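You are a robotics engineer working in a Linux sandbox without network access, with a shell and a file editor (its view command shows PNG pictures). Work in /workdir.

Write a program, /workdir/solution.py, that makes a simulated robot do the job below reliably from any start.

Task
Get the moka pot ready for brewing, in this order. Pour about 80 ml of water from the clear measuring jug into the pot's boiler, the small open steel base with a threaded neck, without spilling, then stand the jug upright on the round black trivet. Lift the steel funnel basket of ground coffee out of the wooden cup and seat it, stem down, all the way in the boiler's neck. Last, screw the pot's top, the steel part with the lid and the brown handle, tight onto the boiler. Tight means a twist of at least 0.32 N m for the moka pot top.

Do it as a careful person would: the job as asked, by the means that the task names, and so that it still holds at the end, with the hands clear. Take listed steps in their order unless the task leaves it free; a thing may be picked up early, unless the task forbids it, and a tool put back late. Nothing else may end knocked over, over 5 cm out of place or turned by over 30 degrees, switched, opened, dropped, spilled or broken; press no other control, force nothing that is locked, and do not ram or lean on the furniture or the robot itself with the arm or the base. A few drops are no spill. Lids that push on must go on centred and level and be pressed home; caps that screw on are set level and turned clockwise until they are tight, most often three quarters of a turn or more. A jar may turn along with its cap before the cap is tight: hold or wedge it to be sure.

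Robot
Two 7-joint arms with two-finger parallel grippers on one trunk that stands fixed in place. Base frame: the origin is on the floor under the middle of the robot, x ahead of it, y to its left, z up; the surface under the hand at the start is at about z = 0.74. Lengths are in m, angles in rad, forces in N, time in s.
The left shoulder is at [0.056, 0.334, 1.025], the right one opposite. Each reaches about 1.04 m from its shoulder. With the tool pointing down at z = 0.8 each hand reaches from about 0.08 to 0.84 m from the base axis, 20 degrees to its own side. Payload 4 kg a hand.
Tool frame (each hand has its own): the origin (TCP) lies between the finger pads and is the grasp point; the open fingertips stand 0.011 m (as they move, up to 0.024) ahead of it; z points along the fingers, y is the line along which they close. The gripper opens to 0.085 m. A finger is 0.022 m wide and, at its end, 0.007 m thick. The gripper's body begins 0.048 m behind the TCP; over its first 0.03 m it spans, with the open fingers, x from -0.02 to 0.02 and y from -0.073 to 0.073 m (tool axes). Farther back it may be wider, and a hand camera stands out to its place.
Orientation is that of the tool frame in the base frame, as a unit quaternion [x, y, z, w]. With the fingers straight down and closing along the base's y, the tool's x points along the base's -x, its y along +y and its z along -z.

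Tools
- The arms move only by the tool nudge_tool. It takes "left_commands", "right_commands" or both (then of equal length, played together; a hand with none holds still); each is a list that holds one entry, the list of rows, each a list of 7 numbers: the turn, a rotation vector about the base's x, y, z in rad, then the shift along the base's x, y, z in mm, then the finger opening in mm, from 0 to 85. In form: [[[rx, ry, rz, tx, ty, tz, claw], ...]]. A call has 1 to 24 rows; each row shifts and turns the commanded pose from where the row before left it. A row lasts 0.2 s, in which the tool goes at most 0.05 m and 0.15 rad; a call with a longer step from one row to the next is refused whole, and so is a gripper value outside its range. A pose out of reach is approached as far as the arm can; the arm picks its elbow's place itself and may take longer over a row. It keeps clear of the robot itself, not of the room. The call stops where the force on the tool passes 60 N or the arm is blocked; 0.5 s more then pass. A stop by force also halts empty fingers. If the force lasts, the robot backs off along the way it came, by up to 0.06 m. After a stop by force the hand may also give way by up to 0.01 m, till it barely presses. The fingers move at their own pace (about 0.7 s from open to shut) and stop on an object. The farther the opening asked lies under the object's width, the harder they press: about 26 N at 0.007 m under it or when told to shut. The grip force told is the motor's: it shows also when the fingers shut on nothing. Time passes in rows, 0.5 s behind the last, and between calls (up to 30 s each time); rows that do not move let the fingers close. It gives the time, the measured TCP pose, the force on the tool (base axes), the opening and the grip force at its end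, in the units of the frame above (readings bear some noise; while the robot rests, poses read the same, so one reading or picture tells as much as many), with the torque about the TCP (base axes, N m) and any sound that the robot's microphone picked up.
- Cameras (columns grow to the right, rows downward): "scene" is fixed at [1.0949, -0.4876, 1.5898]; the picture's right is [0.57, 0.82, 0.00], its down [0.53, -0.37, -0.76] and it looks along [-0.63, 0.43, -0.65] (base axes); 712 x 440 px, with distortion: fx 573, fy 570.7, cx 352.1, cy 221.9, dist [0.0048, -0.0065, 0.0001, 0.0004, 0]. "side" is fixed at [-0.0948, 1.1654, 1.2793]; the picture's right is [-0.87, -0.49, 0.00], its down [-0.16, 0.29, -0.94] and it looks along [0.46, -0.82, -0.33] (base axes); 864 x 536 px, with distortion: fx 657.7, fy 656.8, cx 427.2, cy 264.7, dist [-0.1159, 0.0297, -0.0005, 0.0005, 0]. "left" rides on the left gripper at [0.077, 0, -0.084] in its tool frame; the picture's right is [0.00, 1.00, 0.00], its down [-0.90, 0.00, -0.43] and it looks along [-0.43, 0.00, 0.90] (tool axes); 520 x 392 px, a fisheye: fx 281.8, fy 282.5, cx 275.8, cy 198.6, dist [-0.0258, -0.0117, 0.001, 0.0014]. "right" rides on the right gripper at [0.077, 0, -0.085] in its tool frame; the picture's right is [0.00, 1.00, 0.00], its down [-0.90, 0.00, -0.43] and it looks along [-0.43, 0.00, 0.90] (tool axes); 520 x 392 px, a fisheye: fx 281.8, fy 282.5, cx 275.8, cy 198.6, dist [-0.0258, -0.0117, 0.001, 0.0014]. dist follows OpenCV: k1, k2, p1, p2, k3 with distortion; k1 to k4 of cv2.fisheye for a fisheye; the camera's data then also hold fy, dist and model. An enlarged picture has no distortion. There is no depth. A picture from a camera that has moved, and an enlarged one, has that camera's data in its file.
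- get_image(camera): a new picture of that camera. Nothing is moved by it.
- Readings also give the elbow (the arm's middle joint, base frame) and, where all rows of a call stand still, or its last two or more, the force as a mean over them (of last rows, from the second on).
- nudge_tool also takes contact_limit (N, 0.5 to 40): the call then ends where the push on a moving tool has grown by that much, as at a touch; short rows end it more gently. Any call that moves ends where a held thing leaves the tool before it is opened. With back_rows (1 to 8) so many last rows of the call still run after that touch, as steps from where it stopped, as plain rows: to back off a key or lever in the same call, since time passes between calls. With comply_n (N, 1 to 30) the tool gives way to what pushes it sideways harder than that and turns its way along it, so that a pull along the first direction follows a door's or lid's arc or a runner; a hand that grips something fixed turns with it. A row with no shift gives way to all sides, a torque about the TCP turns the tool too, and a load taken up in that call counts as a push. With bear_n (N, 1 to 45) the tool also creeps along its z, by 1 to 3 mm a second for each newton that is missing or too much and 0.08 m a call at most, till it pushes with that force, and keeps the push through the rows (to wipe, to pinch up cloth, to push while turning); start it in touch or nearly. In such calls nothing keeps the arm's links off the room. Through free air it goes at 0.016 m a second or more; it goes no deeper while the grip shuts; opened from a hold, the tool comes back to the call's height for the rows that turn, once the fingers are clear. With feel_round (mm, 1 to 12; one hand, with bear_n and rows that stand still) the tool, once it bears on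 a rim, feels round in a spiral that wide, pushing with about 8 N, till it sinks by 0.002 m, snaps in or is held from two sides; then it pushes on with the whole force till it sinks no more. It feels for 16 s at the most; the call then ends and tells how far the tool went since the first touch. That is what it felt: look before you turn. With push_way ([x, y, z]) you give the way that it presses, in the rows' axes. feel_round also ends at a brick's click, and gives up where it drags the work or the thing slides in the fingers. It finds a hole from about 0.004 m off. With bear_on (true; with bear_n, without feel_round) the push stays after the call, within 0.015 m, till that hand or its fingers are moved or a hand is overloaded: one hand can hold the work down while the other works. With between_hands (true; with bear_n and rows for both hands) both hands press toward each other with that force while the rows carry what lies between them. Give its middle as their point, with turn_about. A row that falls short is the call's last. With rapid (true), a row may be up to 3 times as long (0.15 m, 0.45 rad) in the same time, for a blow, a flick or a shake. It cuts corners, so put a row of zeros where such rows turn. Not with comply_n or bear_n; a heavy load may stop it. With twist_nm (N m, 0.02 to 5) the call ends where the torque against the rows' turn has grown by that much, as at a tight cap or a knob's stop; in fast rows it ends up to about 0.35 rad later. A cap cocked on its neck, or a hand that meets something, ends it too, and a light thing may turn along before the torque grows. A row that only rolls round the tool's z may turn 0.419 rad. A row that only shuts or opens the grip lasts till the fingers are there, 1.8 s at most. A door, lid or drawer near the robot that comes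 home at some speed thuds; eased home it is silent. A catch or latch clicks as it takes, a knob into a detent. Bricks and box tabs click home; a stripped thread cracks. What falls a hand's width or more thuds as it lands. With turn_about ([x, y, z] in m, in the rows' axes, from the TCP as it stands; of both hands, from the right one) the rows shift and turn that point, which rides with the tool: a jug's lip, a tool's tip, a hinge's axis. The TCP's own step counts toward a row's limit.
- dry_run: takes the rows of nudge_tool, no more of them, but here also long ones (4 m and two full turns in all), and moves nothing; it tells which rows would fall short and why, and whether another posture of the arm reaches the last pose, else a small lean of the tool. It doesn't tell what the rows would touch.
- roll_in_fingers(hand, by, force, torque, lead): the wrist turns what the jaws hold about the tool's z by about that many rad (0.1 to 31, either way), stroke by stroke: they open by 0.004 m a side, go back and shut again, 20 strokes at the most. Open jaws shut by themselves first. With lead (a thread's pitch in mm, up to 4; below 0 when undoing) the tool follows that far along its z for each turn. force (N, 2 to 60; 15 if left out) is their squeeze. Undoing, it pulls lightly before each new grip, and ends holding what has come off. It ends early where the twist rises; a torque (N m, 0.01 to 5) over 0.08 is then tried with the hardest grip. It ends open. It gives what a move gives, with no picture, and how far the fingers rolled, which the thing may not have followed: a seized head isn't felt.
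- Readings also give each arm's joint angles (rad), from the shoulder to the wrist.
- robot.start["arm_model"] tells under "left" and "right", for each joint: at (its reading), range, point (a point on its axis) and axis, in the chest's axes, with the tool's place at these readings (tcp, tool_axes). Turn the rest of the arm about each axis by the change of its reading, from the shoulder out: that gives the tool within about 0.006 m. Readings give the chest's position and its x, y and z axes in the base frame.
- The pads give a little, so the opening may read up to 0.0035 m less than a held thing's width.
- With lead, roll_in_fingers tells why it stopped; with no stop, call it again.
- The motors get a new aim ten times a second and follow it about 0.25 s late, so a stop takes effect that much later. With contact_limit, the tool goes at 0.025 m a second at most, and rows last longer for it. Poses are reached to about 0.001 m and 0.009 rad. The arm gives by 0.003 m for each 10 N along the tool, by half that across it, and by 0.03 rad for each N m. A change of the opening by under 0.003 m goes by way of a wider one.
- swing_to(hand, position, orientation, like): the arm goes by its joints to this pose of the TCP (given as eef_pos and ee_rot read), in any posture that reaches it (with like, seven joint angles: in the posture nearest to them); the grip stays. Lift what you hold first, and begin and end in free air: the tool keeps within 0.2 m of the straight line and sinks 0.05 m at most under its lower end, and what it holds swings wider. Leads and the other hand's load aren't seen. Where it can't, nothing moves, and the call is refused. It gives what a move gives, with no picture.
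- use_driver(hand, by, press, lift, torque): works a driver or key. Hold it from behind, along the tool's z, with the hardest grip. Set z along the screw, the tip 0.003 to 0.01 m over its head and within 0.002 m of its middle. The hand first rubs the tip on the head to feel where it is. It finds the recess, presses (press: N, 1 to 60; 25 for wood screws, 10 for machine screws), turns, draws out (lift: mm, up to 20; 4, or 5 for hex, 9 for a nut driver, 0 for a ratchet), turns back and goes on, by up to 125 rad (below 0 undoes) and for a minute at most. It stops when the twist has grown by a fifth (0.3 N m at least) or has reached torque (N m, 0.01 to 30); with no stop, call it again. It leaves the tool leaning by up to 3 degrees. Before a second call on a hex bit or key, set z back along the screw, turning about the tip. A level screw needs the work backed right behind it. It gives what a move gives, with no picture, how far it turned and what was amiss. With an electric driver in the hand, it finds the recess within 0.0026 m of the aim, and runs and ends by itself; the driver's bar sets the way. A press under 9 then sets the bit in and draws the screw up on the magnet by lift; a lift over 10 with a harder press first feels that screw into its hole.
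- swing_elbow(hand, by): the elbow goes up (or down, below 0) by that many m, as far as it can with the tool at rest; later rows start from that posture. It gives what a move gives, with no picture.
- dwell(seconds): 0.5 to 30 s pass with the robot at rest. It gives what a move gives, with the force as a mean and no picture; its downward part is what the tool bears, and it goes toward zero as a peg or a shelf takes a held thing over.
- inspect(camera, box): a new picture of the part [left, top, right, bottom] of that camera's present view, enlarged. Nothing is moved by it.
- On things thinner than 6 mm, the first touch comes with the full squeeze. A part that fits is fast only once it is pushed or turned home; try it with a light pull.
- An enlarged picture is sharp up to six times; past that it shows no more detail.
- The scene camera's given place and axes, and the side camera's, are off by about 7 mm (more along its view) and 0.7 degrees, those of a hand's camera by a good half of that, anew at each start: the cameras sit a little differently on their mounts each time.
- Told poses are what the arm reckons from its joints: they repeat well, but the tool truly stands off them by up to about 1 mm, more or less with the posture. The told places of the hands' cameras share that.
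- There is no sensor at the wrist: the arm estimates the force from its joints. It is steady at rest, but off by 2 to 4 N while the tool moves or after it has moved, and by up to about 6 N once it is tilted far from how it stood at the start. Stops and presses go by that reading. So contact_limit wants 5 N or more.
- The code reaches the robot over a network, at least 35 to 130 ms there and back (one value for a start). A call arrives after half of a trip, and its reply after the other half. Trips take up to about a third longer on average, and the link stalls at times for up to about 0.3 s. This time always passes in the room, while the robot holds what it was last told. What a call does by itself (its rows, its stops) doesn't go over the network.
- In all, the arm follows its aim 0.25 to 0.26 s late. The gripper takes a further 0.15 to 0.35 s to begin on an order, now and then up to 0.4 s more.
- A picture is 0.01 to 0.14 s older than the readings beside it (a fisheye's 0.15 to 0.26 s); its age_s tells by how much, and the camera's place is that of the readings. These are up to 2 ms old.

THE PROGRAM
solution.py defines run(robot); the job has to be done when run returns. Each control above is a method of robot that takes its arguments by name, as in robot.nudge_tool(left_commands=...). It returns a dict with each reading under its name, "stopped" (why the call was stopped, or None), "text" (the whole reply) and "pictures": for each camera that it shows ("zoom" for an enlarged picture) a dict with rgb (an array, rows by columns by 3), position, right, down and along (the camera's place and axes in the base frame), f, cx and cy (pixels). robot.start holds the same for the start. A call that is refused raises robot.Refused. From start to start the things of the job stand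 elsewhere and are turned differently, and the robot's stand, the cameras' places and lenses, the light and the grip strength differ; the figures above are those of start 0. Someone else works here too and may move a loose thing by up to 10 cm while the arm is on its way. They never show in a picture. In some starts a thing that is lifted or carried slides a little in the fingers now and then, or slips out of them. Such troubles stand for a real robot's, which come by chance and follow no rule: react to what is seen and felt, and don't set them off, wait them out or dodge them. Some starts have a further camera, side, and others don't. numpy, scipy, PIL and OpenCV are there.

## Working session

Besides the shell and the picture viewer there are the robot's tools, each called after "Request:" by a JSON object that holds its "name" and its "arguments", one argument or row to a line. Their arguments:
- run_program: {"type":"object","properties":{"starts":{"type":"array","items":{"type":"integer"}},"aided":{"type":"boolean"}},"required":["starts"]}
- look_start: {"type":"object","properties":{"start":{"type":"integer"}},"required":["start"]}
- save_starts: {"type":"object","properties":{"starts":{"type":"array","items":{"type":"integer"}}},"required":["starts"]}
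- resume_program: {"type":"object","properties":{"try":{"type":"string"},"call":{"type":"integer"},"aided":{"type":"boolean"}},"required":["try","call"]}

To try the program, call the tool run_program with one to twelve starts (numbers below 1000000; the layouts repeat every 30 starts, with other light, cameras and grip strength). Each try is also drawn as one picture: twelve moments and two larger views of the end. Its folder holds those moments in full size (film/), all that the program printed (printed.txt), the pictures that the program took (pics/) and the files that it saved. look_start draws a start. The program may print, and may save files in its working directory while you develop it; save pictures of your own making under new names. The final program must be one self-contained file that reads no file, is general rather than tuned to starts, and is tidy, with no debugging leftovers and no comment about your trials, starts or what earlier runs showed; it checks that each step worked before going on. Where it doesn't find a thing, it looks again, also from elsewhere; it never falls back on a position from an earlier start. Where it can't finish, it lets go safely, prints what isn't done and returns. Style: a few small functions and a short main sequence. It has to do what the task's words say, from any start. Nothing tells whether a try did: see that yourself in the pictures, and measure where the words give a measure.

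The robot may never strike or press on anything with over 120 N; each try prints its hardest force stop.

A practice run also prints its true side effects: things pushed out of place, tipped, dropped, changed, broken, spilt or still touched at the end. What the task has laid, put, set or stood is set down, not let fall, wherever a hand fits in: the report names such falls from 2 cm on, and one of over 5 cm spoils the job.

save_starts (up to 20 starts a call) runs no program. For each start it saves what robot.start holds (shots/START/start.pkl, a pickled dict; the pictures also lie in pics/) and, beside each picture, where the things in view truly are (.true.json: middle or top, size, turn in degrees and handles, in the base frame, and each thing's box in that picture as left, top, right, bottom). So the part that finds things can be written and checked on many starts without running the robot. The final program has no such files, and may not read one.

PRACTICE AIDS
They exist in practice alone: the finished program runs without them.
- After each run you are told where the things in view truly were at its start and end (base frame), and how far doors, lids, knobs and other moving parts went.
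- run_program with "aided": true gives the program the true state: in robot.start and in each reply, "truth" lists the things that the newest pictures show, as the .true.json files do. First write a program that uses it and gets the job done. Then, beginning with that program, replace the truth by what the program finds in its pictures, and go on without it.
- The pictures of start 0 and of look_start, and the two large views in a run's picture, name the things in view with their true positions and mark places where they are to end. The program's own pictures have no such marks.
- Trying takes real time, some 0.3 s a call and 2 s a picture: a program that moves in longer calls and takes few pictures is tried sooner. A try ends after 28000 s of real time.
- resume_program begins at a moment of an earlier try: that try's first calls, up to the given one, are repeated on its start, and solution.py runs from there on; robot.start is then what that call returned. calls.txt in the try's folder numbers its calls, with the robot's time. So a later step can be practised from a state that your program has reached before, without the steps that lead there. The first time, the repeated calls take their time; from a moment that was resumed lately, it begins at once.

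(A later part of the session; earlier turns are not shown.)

Request:
{"name": "run_program", "arguments": {
  "starts": [4],
  "aided": true
}}

```text
start 4: the program ran to its end; ended at 24 s after 20 calls; force stops 0; side effects: none; picture: runs/016_start4/film.png
truly, at the start (base frame, m): measuring jug middle [0.378, -0.146, 0.812], turned 171.0 degrees; moka boiler middle [0.32, 0.078, 0.771], turned 41.0 degrees; trivet top [0.317, 0.404, 0.754], turned 149.0 degrees; coffee funnel basket middle [0.742, 0.104, 0.8], turned -33.0 degrees; moka boiler neck top [0.318, 0.076, 0.746], turned 168.0 degrees; moka pot lid middle [0.53, -0.15, 0.836], turned to -0.0 degrees (shut 0.0, open 112.0); moka pot top middle [0.53, -0.131, 0.787], turned -90.0 degrees; jar lid middle [0.731, 0.208, 0.863], turned 8.0 degrees; trivet middle [0.317, 0.404, 0.747], turned 149.0 degrees; steel measuring spoon middle [0.537, -0.332, 0.743], turned 75.0 degrees; coffee bean jar middle [0.731, 0.208, 0.805], turned 8.0 degrees; tall tumbler middle [0.71, -0.31, 0.798], turned -90.0 degrees; wooden grounds cup middle [0.737, 0.101, 0.778], turned -70.0 degrees
truly, at the end (base frame, m): measuring jug middle [0.378, -0.146, 0.812], turned 171.0 degrees; moka boiler middle [0.32, 0.078, 0.771], turned 41.0 degrees; trivet top [0.317, 0.404, 0.754], turned 149.0 degrees; coffee funnel basket middle [0.742, 0.104, 0.8], turned -33.0 degrees; moka boiler neck top [0.318, 0.076, 0.746], turned 168.0 degrees; moka pot lid middle [0.53, -0.15, 0.836], turned to -0.0 degrees (shut 0.0, open 112.0)
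truly, parts that move: moka pot lid turns from 0 (shut) to 112 (open) degrees: -0 at the start, -0 to -0 on the way, -0 at the end
CRASH 350, in fly
    self.go(*between, goal, **pace)
    ~~~~~~~^^^^^^^^^^^^^^^^^^^^^^^^
  File "solution.py", line 336, in go
    raise Setback(f"the {self.side} hand did not get where it should ({stopped or 'out of reach'})")
<run_path>.Setback: the left hand did not get where it should (out of reach)
```

```bash
cd /workdir; cat $(ls -d runs/* | tail -1)/log.txt | cut -c1-170
```

```text
[2] fly r [ 0.29  -0.28   1.193] strain 0.71 roll -0.43 0.02
[4] confirm r jug True [0.65, 0.81, 0.84] err [-0.4  5.9 -1. ] -9 [ 0.392 -0.142]
[5] confirm r boiler True [0.71] err [-0.9  6.9 -0. ] 0 [0.317 0.083]
[6] confirm r trivet False [0.43] err [ 259. -292.    0.]  [0.576 0.112]
[7] confirm r trivet False [0.39] err [ 339. -500.    0.]  [ 0.656 -0.096]
[8] confirm r trivet False [0.4] err [ 295. -376.    0.]  [0.612 0.028]
[9] confirm r funnel True [0.59, 0.65] err [-429.1  -42.5    1. ] 0 [0.318 0.064]
[10] confirm r top True [0.83, 0.76] err [-0.9  4.2 -0. ] 97 [ 0.529 -0.146]
[12] fly l [0.29  0.26  1.193] strain 0.72 roll 0.56 0.89
[14] confirm l trivet True [0.57] err [3.2 2.5 0. ] 0 [0.32  0.406]
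[16] confirm l jar False [0.57] err [-561.1 -271.5    0. ]  [ 0.17  -0.064]
[17] confirm l jar False [0.53] err [-569.1  -67.5    0. ]  [0.162 0.14 ]
[18] confirm l jar False [0.51] err [-553.1 -151.5    0. ]  [0.178 0.056]
[20] Traceback (most recent call last):
  File "solution.py", line 976, in run
    try: _run(robot)
         ~~~~^^^^^^^
  File "solution.py", line 907, in run
    bench.left.fly(LEFT_AT_REST)
    ~~~~~~~~~~~~~~^^^^^^^^^^^^^^
  File "solution.py", line 954, in _w
    r = f(*a, **k)
  File "solution.py", line 350, in fly
    self.go(*between, goal, **pace)
    ~~~~~~~^^^^^^^^^^^^^^^^^^^^^^^^
  File "solution.py", line 336, in go
    raise Setback(f"the {self.side} hand did not get where it should ({stopped or 'out of reach'})")
<run_path>.Setback: the left hand did not get where it should (out of reach)
```

```bash
cd /workdir && cat build.sh && wc -l src/*.py && cat src/a_geometry.py src/b_vision.py
```

```text
#!/bin/sh
cd /workdir; cat src/a_geometry.py src/b_vision.py src/c_arm.py src/d_find.py src/e_jug.py src/f_pot.py > solution.py
[ "$1" = final ] || cat src/x_dev.py >> solution.py
python -m pyflakes solution.py 2>/dev/null; python -m py_compile solution.py
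   70 src/a_geometry.py
  207 src/b_vision.py
  141 src/c_arm.py
  137 src/d_find.py
   43 src/e1.py
   41 src/e2.py
  222 src/e_jug.py
  135 src/f_pot.py
   67 src/x_dev.py
 1063 total
import math
from collections import namedtuple

import cv2
import numpy as np
from scipy.optimize import least_squares
from scipy.spatial.transform import Rotation

UP = np.array([0.0, 0.0, 1.0])
deg = math.radians
norm = np.linalg.norm


class Setback(Exception):
    """A step did not work out."""


# ---------------------------------------------------------------- geometry

def spin(vector):
    return Rotation.from_rotvec(vector).as_matrix()


def wrap(angle):
    return (angle + math.pi) % math.tau - math.pi


def heading(azimuth):
    return np.array([math.cos(azimuth), math.sin(azimuth), 0.0])


def bearing(vector):
    return math.atan2(vector[1], vector[0])


def at_height(point, z):
    return np.array([point[0], point[1], z])


def tipped(azimuth, tilt=0.0):
    """Axes of an upright thing that faces the azimuth and is tipped forward."""
    return spin(UP * azimuth) @ spin([0, tilt, 0])


def pointing(azimuth, lean=0.0):
    """Tool axes: camera side toward the azimuth, fingers leaning that way from straight down."""
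    return tipped(azimuth, -lean) @ np.diag([1.0, -1.0, -1.0])


class Pose:
    """A place and axes; `@` carries points or another pose out of its frame."""

    def __init__(self, p=(0, 0, 0), R=np.eye(3)):
        self.p, self.R = np.array(p, float), np.array(R, float)

    def __matmul__(self, other):
        if isinstance(other, Pose):
            return Pose(self @ other.p, self.R @ other.R)
        return np.asarray(other, float) @ self.R.T + self.p

    def __add__(self, shift):
        return Pose(self.p + shift, self.R)

    def inverse(self):
        return Pose(-self.p @ self.R, self.R.T)

    @staticmethod
    def putting(own_point, place, R):
        """The pose with axes R that has its own point at the place."""
        return Pose(place - R @ np.asarray(own_point, float), R)


# ---------------------------------------------------------------- pictures

EYE = np.array([0.077, 0.0, -0.0845])       # a hand camera's place and line of sight, tool frame
GAZE = np.array([-0.4307, 0.0, 0.9025])
DROOP = math.atan2(-GAZE[0], GAZE[2])


class View:
    """A hand camera's picture as brightness and warmth (red against blue), read at points in space."""

    def __init__(self, picture, tool, mount=Pose()):
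        axes = np.array([picture["right"], picture["down"], picture["along"]]).T
        self.picture, self.tool = picture, tool
        self.told = tool.inverse() @ Pose(picture["position"], Rotation.from_matrix(axes).as_matrix())
        self.pose = tool @ self.told @ mount
        rgb = picture["rgb"].astype(np.float32) + 6
        self.layers = np.dstack([np.log(rgb.mean(2)), (rgb[..., 0] - rgb[..., 2]) / rgb.sum(2)])

    def pixels(self, points):
        lens = self.picture
        x, y, z = np.moveaxis((self.pose.inverse() @ points).astype(np.float32), -1, 0)
        if lens.get("model") == "fisheye":
            off = np.hypot(x, y) + 1e-9
            angle = np.arctan2(off, z)
            scale = angle * np.polyval([*lens["dist"][::-1], 1], angle ** 2) / off
        else:
            scale = 1 / np.maximum(z, 1e-3)
        return lens["cx"] + lens["f"] * x * scale, lens["cy"] + lens.get("fy", lens["f"]) * y * scale

    def reader(self, near, grain):
        """A function from points to (brightness, warmth), smoothed to the grain; NaN outside."""
        layers = cv2.GaussianBlur(self.layers, (0, 0),
                                  max(0.3, 0.4 * grain * self.picture["f"] / norm(near - self.pose.p)))

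        def read(points):
            u, v = (np.atleast_2d(a).astype(np.float32) for a in self.pixels(points))
            return np.moveaxis(cv2.remap(layers, u, v, cv2.INTER_LINEAR, borderValue=(np.nan, np.nan)), -1, 0)
        return read


def ring(radius, z=0.0, count=32):
    angles = np.linspace(-math.pi, math.pi, count, endpoint=False)
    radii = radius(angles) if callable(radius) else radius
    return np.stack([radii * np.cos(angles), radii * np.sin(angles), np.full(count, z)], -1)


def sure(lead, scale):
    """How clearly, from -1 to 1, the leads of each candidate are above zero."""
    return np.nan_to_num(np.tanh(lead / scale)).mean(-1)


def rate(views, match, base, offsets, grain, pivot=(0, 0, 0)):
    """How well the pictures match a thing at each offset (shift, turn about the pivot) from base."""
    scores = np.zeros(len(offsets))
    for view in views:
        read = view.reader(base.p, grain)
        for first in range(0, len(offsets), 4000):
            part = offsets[first:first + 4000]
            turns = (base.R @ spin(part[:, 3:])).transpose(0, 2, 1)
            places = (base @ (part[:, :3] + pivot))[:, None]
            scores[first:first + 4000] += match(lambda points: read((points - pivot) @ turns + places), grain)
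    return scores / len(views)


def lattice(counts, steps):
    axes = [np.arange(-count, count + 1) * step for count, step in zip(counts, steps)]
    return np.stack(np.meshgrid(*axes, indexing="ij"), -1).reshape(-1, 6)


def fit(views, match, base, spans, grain=0.002, lever=0.05, pivot=(0, 0, 0)):
    """The best matching pose about the spans (x, y, z, then turns) round base, and its score."""
    spans, best, pivot = np.array(spans, float), np.zeros(6), np.array(pivot, float)
    units = np.array([1, 1, 1, 1 / lever, 1 / lever, 1 / lever])
    counts, step = np.ceil(spans / (grain * units)), grain
    for _ in range(12):
        offsets = best + lattice(counts, step * units)
        scores = rate(views, match, base, offsets, max(step, 0.0006), pivot)
        moved, best = np.abs((offsets[scores.argmax()] - best) / units).max(), offsets[scores.argmax()]
        if moved < (counts.max() - 0.5) * step:
            step /= 2
        if step < 0.0001:
            break
        counts = (spans > 0) * 2
    return base @ Pose.putting(pivot, best[:3] + pivot, spin(best[3:])), scores.max()


def true_mount(views, necks):
    """How a camera sits off its told pose, from where it saw the boiler's neck in several views."""
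    rays = [view.pose.inverse() @ neck for view, neck in zip(views, necks)]

    def misfit(guess):
        mount, neck = Pose(guess[:3], spin(guess[3:6])), [*guess[6:], TABLE + BOILER_HEIGHT]
        misses = [np.cross((view.tool @ view.told @ mount).inverse() @ neck, ray / norm(ray))
                  for view, ray in zip(views, rays)]
        return np.r_[np.ravel(misses) / 0.0005, guess[:3] / 0.003, guess[3:6] / 0.006]
    result = least_squares(misfit, np.r_[np.zeros(6), necks[0][:2]], x_scale=0.001)
    return Pose(result.x[:3], spin(result.x[3:6])), np.abs(result.fun[:-6]).max() * 0.0005


# ---------------------------------------------------------------- the things and how they look
# Each match takes `see` (points in the thing's frame -> brightness, warmth) and the grain in metres.

TABLE = 0.74
NECK_RADIUS, BOILER_HEIGHT = 0.026, 0.063
TRIVET_RADIUS, TRIVET_HEIGHT = 0.072, 0.014
LID_RADIUS, LID_HEIGHT = 0.0408, 0.092
FLANGE_RADII = (0.0244, 0.0274)
JUG_HEIGHT = 0.145
WATER_RADIUS = 0.034


def match_neck(see, grain):
    """The boiler's bright rim round its darker inside; origin in the middle of the rim."""
    return sure(see(ring(NECK_RADIUS + grain))[0] - see(ring(NECK_RADIUS - grain))[0], 0.9)


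def match_boiler(see, grain):
    inside, shoulder = see(ring(0.014, 0, 12)), see(ring(0.032, -0.016, 12))
    table = see(ring(0.06, -BOILER_HEIGHT, 12))
    return (3 * match_neck(see, grain) + sure(table[1] - inside[1], 0.06)
            + sure(shoulder[0] - inside[0], 0.5) + sure(table[0] - inside[0] + 0.2, 0.3)) / 6


def match_trivet(see, grain):
    """A colourless slatted disc on the wood; origin in the middle of its top."""
    edge, table = see(ring(TRIVET_RADIUS - grain, -0.003)), see(ring(TRIVET_RADIUS + grain, -0.003))
    slats = see(ring(0.045))
    return (2 * sure(table[1] - edge[1] + 0.1 * (table[0] - edge[0]), 0.08) + sure(0.07 - slats[1], 0.04)
            + sure(np.abs(np.diff(slats[0])), 0.15)) / 4


def match_lid(see, grain):
    """A round steel lid; origin in the middle of its edge."""
    inner, outer = see(ring(LID_RADIUS - grain)), see(ring(LID_RADIUS + grain))
    return sure(np.abs(inner[0] - outer[0]) + 3 * (outer[1] - inner[1]), 0.6)


def match_top(see, grain):
    knob, steel = see(ring(0.004, 0.024, 16)), see(ring(0.029, 0.003, 16))
    return (2 * match_lid(see, grain) + sure(knob[1] - steel[1], 0.08) + sure(0.07 - steel[1], 0.04)) / 4


def match_top_handle(see, grain):
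    """The top's steel arm and brown handle along its x, the spout opposite."""
    def stands_out(points, aside):
        points = np.array(points)
        return see(points), (see(points + [0, aside, 0]) + see(points - [0, aside, 0])) / 2
    arm, beside_arm = stands_out([[x, 0, -0.001] for x in (0.044, 0.047, 0.05, 0.053)], 0.009)
    grip, beside_grip = stands_out([[x, 0, -0.004] for x in (0.06, 0.063, 0.066, 0.069)], 0.013)
    spout, beside_spout = stands_out([[x, 0, -0.003] for x in (-0.043, -0.045)], 0.02)
    return (sure(beside_arm[1] - arm[1], 0.1) + sure(0.07 - arm[1], 0.04) + sure(grip[1] - 0.07, 0.04)
            + sure(grip[1] - beside_grip[1], 0.1) + sure(beside_spout[0] - spout[0], 0.5)) / 5


def match_jar(see, grain):
    """A plain bright lid of a jar; origin in the middle of its top."""
    inner, outer, middle = see(ring(0.043 - grain)), see(ring(0.045 + grain)), see(ring(0.012))
    return (2 * sure(np.abs(inner[0] - outer[0]), 0.3) + sure(0.05 - middle[1], 0.03)
            + sure(0.25 - np.abs(inner[0] - middle[0]), 0.15)) / 4


def match_funnel(see, grain):
    """A steel flange round brown grounds; origin in the middle of the flange."""
    low, high = FLANGE_RADII
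    inset = min(grain, (high - low) / 2)
    within, inner, outer, beyond = (see(ring(r, 0, 40)) for r in (low - grain, low + inset, high - inset, high + grain))
    grounds = see(ring(0.014, 0, 40))
    return (2 * sure(inner[0] - within[0], 0.7) + sure(np.abs(outer[0] - beyond[0]), 0.5)
            + sure(grounds[1] - inner[1], 0.1)) / 4


def jug_rim(grow, spout, rise):
    """The rim's line, grown outward and, for a slanting view from behind, upward at the front."""
    points = ring(lambda a: 0.0592 + grow + spout * np.exp(-np.abs(a / 0.27) ** 1.5), JUG_HEIGHT - 0.001, 64)
    return points + rise * grow * ring(1.0, 0, 64)[:, :1] * UP


def match_rim(see, grain, spout=0.0125, rise=0.0):
    """The jug's rim, a dark and colourless line; origin under the jug's axis, x toward the spout."""
    wide = 0.0012 + 1.5 * grain
    line, inner, outer = (np.tensordot([1, 3], see(jug_rim(grow, spout, rise)), 1) for grow in (0, -wide, wide))
    return sure(np.minimum(inner, outer) - line, 0.3)


def match_rim_from_behind(see, grain):
    return match_rim(see, grain, rise=1.0)


def match_jug(see, grain):
    water, table = see(ring(0.044, 0.033, 16)), see(ring(0.064, 0.033, 16))
    return (2 * match_rim(see, grain, 0) + sure(table[1] - water[1], 0.08)) / 3


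def water_depth(view, neck):
    """The water's depth in the boiler, from its far edge against the dark wall; 0 where none shows."""
    read, eye = view.reader(neck, 0.0006), view.pose.p
    heights = np.arange(0.004, 0.046, 0.00025)
    arc = (tipped(bearing(neck - eye)) @ ring(WATER_RADIUS, 0, 160)[50:111].T).T
    edges = at_height(neck, TABLE) + arc + heights[:, None, None] * UP
    in_mouth = eye + (edges - eye) * (neck[2] - eye[2]) / (edges[..., 2:] - eye[2])
    shows = norm(in_mouth - neck, axis=-1) < NECK_RADIUS - 0.0015
    below = np.minimum(read(edges - 0.0006 * UP)[0], read(edges - 0.003 * UP)[0])
    steps = np.nan_to_num(np.tanh(below - read(edges + 0.0006 * UP)[0]))
    scores = (steps * shows).sum(1) / np.maximum(shows.sum(1), 12)
    return heights[scores.argmax()] if scores.max() > 0.3 else 0.0
```

```bash
cd /workdir && cat src/c_arm.py src/d_find.py
```

```text
# ---------------------------------------------------------------- arms

UPPER_ARM, FOREARM, HAND = 0.421, 0.314, 0.31
WRIST_BEND, WRIST_ROLL, WRIST_SPAN = 2.04, 3.05, (0.26, 0.725)
CRUISE = 1.02
HAND_BALLS = np.array([                      # x, y, z, radius in the tool frame
    [0, -0.04, 0.005, 0.015], [0, 0.04, 0.005, 0.015], [0, -0.045, -0.04, 0.025], [0, 0.045, -0.04, 0.025],
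    [-0.01, 0, -0.1, 0.05], [0.08, 0, -0.1, 0.025], [0, 0, -0.2, 0.05], [0, 0, -0.31, 0.06]])


class Arm:
    def __init__(self, robot, side):
        self.robot, self.side = robot, side
        self.sign = 1 if side == "right" else -1
        self.shoulder = np.array([0.056, -0.334 * self.sign, 1.025])
        self.opening, self.mount = 85.0, Pose()
        self.read(robot.start)
        self.lens = View(robot.start["pictures"][side], self.pose)

    def read(self, reply):
        def get(name):
            return np.array(reply[f"{self.side}_{name}"], float)
        self.pose = Pose(get("eef_pos"), Rotation.from_quat(get("ee_rot")).as_matrix())
        self.force, self.torque = get("wrist_force"), get("ft_torque")
        self.width, self.roll = float(get("grip_width")), self.sign * get("joint angles")[6]

    def call(self, tool, **arguments):
        reply = getattr(self.robot, tool)(**arguments)
        if self.side + "_eef_pos" in reply:
            self.read(reply)
        return reply

    def send(self, rows, **limits):
        """Play rows of turn and shift; returns why they were stopped, or None."""
        for first in range(0, len(rows), 24):
            part = [[*map(float, row), self.opening] for row in rows[first:first + 24]]
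            stopped = self.call("nudge_tool", **{self.side + "_commands": [part]}, **limits)["stopped"]
            if stopped:
                return stopped

    def move(self, *poses, step=0.04, turn=0.13, **limits):
        """Go through the poses and settle; returns why the move was stopped, or None."""
        rows, last = [], self.pose
        for pose in poses:
            shift, rotation = pose.p - last.p, Rotation.from_matrix(pose.R @ last.R.T).as_rotvec()
            count = max(1, math.ceil(max(norm(shift) / step, norm(rotation) / turn)))
            rows += [np.r_[rotation, shift * 1000] / count] * count
            last = pose
        return self.send(rows + [np.zeros(6)], **limits)

    def go(self, *poses, **pace):
        """A move that has to arrive."""
        stopped = self.move(*poses, **pace)
        if not stopped and apart(self.pose, poses[-1]) > 0.003:
            stopped = self.move(poses[-1], **pace)
        if stopped or apart(self.pose, poses[-1]) > 0.01:
            raise Setback(f"the {self.side} hand did not get where it should ({stopped or 'out of reach'})")

    def fly(self, goal, floor=CRUISE, **pace):
        """Rise to the floor height as far as the reach allows, cross over, and come down to the goal."""
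        def raised(pose):
            higher = [pose + UP * lift for lift in np.arange(floor - pose.p[2], 0, -0.01)]
            return next((high for high in higher if self.strain(high) < max(0.95, self.strain(pose))), pose)
        start, end = raised(self.pose), raised(goal)
        (lean0, twist0), (lean1, _) = lean_and_twist(start), lean_and_twist(end)
        facing = self.plane(start) + self.roll
        twist0, twist1 = facing + wrap(twist0 - facing), self.plane(end) + self.roll_at(end)
        between = [Pose(start.p + (end.p - start.p) * u,
                        spin(lean0 + (lean1 - lean0) * u) @ pointing(twist0 + (twist1 - twist0) * u))
                   for u in np.linspace(0, 1, 7)]
        self.go(*between, goal, **pace)

    def grip(self, millimetres):
        self.opening = float(millimetres)
        self.send([np.zeros(6)])

    def look(self, target=None, size=None):
        """The hand camera's whole view, or an enlarged one of a ball round the target (None if out of sight)."""
        if target is None:
            return View(self.call("get_image", camera=self.side)["pictures"][self.side], self.pose, self.mount)
        own = self.pose.inverse() @ target
        u, v = self.lens.pixels(self.lens.tool @ own)
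        height, width = self.lens.layers.shape[:2]
        if not (0 < u < width and 0 < v < height):
            return None
        half = max(20, self.lens.picture["f"] * size / norm(own - EYE))
        box = np.clip([u - half, v - half, u + half, v + half], 0, [width - 1, height - 1] * 2)
        reply = self.call("inspect", camera=self.side, box=[int(edge) for edge in box])
        return View(reply["pictures"]["zoom"], self.pose, self.mount)

    def plane(self, pose):
        return bearing(pose.p - HAND * pose.R[:, 2] - self.shoulder)

    def roll_at(self, pose):
        """About how far the last joint stands from its middle at this pose."""
        return wrap(lean_and_twist(pose)[1] - self.plane(pose))

    def strain(self, pose):
        """How near a tool pose comes to the arm's limits, with the elbow up: 1 is at them."""
        span = pose.p - HAND * pose.R[:, 2] - self.shoulder
        length = norm(span)
        way = span / length
        rise = UP - way * way[2]
        along = (UPPER_ARM ** 2 - FOREARM ** 2 + length ** 2) / (2 * length)
        forearm = span - way * along - rise / norm(rise) * math.sqrt(max(0, UPPER_ARM ** 2 - along ** 2))
        bend = math.acos(np.clip(forearm @ pose.R[:, 2] / norm(forearm), -1, 1))
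        return max(bend / WRIST_BEND, abs(self.roll_at(pose)) / WRIST_ROLL,
                   abs(2 * length - sum(WRIST_SPAN)) / (WRIST_SPAN[1] - WRIST_SPAN[0]))

    def burden(self, poses, pillars=()):
        """A cost of tool poses for nearing the arm's limits or bringing the hand near the pillars."""
        return (max(0, max(map(self.strain, poses)) - 0.75) / 0.2) ** 2 + crowding(poses, HAND_BALLS, pillars)


def apart(one, other):
    """The distance of two poses, a radian counting as 0.2 m."""
    return max(norm(one.p - other.p), 0.2 * Rotation.from_matrix(one.R.T @ other.R).magnitude())


def lean_and_twist(pose):
    axis = np.cross(-UP, pose.R[:, 2])
    lean = axis / (norm(axis) + 1e-12) * math.atan2(norm(axis), -pose.R[2, 2])
    return lean, bearing(spin(-lean) @ pose.R[:, 0])


def crowding(poses, balls, pillars):
    """A cost for balls (x, y, z, radius), carried by the poses, that come near pillars (x, y, top, radius)."""
    if not len(pillars):
        return 0.0
    pillars = np.array(pillars)
    offsets = np.array([pose @ balls[:, :3] for pose in poses])[:, :, None] - pillars[:, :3]
    beside = np.maximum(norm(offsets[..., :2], axis=-1) - pillars[:, 3], 0)
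    gap = (np.hypot(beside, np.maximum(offsets[..., 2], 0)) - balls[:, 3:]).min()
    return (max(0, 0.03 - gap) / 0.015) ** 2


def viewpoint(target, distance, R, sight=GAZE):
    """The tool pose with axes R from which the camera has the target along the given line of sight."""
    return Pose.putting(EYE + distance * np.asarray(sight), target, R)


# ---------------------------------------------------------------- finding things

def settle_jug(view, pose):
    pose, _ = fit([view], match_rim, pose, [0, 0, 0, 0, 0, math.pi], lever=0.07)
    return fit([view], match_rim, pose, [0.002, 0.002, 0.002, 0, 0, 0.05], 0.001, 0.07)


def settle_top(view, pose):
    return fit([view], match_top_handle, pose, [0, 0, 0, 0, 0, math.pi])[0], rate(
        [view], match_top, pose, np.zeros((1, 6)), 0.001)[0]


def settle_funnel(view, pose):
    return fit([view], match_funnel, pose, [0.002, 0.002, 0.002, 0.25, 0.25, 0], 0.001, 0.02)


# match, height of the thing's origin, radius of a picture of it, least score, finer fit
Kind = namedtuple("Kind", "match height size enough settle", defaults=[None])
KINDS = {
    "jug": Kind(match_jug, TABLE, 0.1, 0.36, settle_jug),
    "boiler": Kind(match_boiler, TABLE + BOILER_HEIGHT, 0.05, 0.55),
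    "trivet": Kind(match_trivet, TABLE + TRIVET_HEIGHT, 0.1, 0.5),
    "funnel": Kind(match_funnel, TABLE + 0.087, 0.055, 0.62, settle_funnel),
    "top": Kind(match_top, TABLE + LID_HEIGHT, 0.085, 0.65, settle_top),
    "jar": Kind(match_jar, TABLE + 0.131, 0.07, 0.8),
}
PILLARS = {                                  # x, y, top, radius in each thing's frame
    "jug": [[0, 0, JUG_HEIGHT, 0.061], [0.05, 0, JUG_HEIGHT, 0.023], [-0.085, 0, 0.14, 0.017]],
    "boiler": [[0, 0, 0, 0.04]], "funnel": [[0, 0, 0.008, 0.048]], "jar": [[0, 0, 0, 0.05]],
    "top": [[0, 0, 0.027, 0.045], [0.06, 0, 0, 0.02]],
}
STATIONS = [                                 # hand, camera's x and y, the fingers' lean
    ("right", 0.33, -0.28, 22), ("left", 0.33, 0.26, 22), ("left", 0.62, 0.16, 32), ("right", 0.52, -0.2, 25),
    ("right", 0.3, -0.48, 15), ("right", 0.32, -0.06, 15), ("left", 0.32, 0.46, 15), ("left", 0.5, 0.3, 25)]
LEFT_AT_REST = Pose([0.34, 0.68, 1.2], pointing(deg(-80), deg(40)))
RIGHT_AT_REST = Pose([0.4, -0.35, 1.15], pointing(0, deg(20)))


class Bench:
    """The two arms, and where the things were last seen."""

    def __init__(self, robot):
        self.left, self.right = Arm(robot, "left"), Arm(robot, "right")
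        self.places, self.kinds = {}, dict(KINDS)

    def pillars(self, *but):
        return [[*self.places[name] @ part[:3], part[3]] for name, parts in PILLARS.items()
                if name in self.places and name not in but for part in parts]

    def confirm(self, arm, name, place):
        """Fit the thing in an enlarged picture of the place; says whether it is there."""
        kind = self.kinds[name]
        view = arm.look(place + UP * JUG_HEIGHT * (name == "jug"), kind.size)
        if view is None:
            return False
        pose, score = fit([view], kind.match, Pose(place), [0.02, 0.02, 0, 0, 0, 0])
        if kind.settle:
            pose, score = kind.settle(view, pose)
        if score >= kind.enough and abs(pose.p[2] - place[2]) < 0.015:
            self.places[name] = pose
            return True
        return False

    def scan(self, arm, view, name, middle, reach):
        """Try the likeliest spots of a wide view, within the reach (x, y) of the middle."""
        kind = self.kinds[name]
        offsets = lattice(np.r_[np.array(reach) / 0.004, np.zeros(4)].round(), [0.004] * 6)
        base = Pose(at_height(middle, kind.height))
        scores = rate([view], kind.match, base, offsets, 0.003)
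        for _ in range(3):
            best = offsets[scores.argmax()]
            if scores.max() > 0.6 * kind.enough and self.confirm(arm, name, base @ best[:3]):
                return True
            scores[norm(offsets - best, axis=1) < 0.04] = -1
        return False

    def survey(self, *names):
        """Look over the table from one station after another till the things are found."""
        missing = list(names)
        for side, x, y, lean in STATIONS:
            arm = getattr(self, side)
            arm.fly(Pose.putting(EYE, [x, y, 1.3], pointing(0, deg(lean))))
            view = arm.look()
            missing = [name for name in missing if not self.scan(arm, view, name, [x + 0.13, y], [0.24, 0.4])]
            if not missing:
                return
        raise Setback("could not find the " + " or the ".join(missing))

    def refind(self, arm, name):
        """Find a thing where it was or near there, if need be from other spots; returns how far it has moved."""
        before, start = self.places[name], arm.pose
        last = at_height(before.p, self.kinds[name].height)
        if not self.confirm(arm, name, last):
            for shift in ([0, 0, 0], [0, 0, 0.1], [0, 0.08, 0.1], [0, -0.08, 0.1], [-0.08, 0, 0.1], [0.08, 0, 0.1]):
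                if any(shift):
                    arm.move(Pose(at_height(arm.pose.p, start.p[2] + shift[2]), start.R), start + shift, step=0.02)
                if self.scan(arm, arm.look(), name, last, [0.14, 0.14]):
                    break
            else:
                raise Setback(f"lost sight of the {name}")
        return norm(self.places[name].p - before.p)

    def close_in(self, arm, name, plan, **pace):
        """Fly to the lookout that the plan gives for the thing's place, till the thing is seen to have stayed."""
        for _ in range(4):
            lookout = plan(self.places[name])
            arm.fly(lookout, **pace)
            if self.refind(arm, name) < 0.02 and apart(arm.pose, lookout) < 0.02:
                return self.places[name]
        raise Setback(f"the {name} keeps moving")

    def true_up_camera(self, arm):
        """Find how the hand's camera really sits by looking at the boiler from all round."""
        for _ in range(3):
            views, necks = [], []
            for twist, distance, aside in ((-100, 0.27, 20), (-60, 0.42, 0), (0, 0.27, -20), (60, 0.42, -20),
                                           (100, 0.27, 20), (40, 0.3, 0)):
                neck = self.places["boiler"].p
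                sight = spin([deg(aside), 0, 0]) @ spin([0, deg(8), 0]) @ GAZE
                facing = pointing(bearing(neck - arm.shoulder) + deg(twist), deg(20))
                arm.fly(min((viewpoint(neck, distance, spin(deg(lean) * heading(deg(way))) @ facing, sight)
                             for lean, way in [(0, 0)] + [(l, w) for l in (12, 24) for w in range(0, 360, 45)]),
                            key=lambda pose: arm.burden([pose], self.pillars())), floor=0.98)
                view = arm.look(neck, 0.05)
                pose, score = fit([view], match_neck, Pose(neck), [0.016, 0.016, 0.004, 0, 0, 0])
                if score < 0.45 and self.refind(arm, "boiler") > 0.02:
                    break
                views, necks = views + [view], necks + [pose.p]
            else:
                mount, miss = true_mount(views, necks)
                if miss < 0.0025:
                    arm.mount = mount
                    self.refind(arm, "boiler")
                    return
        raise Setback("could not true up the hand's camera")
```

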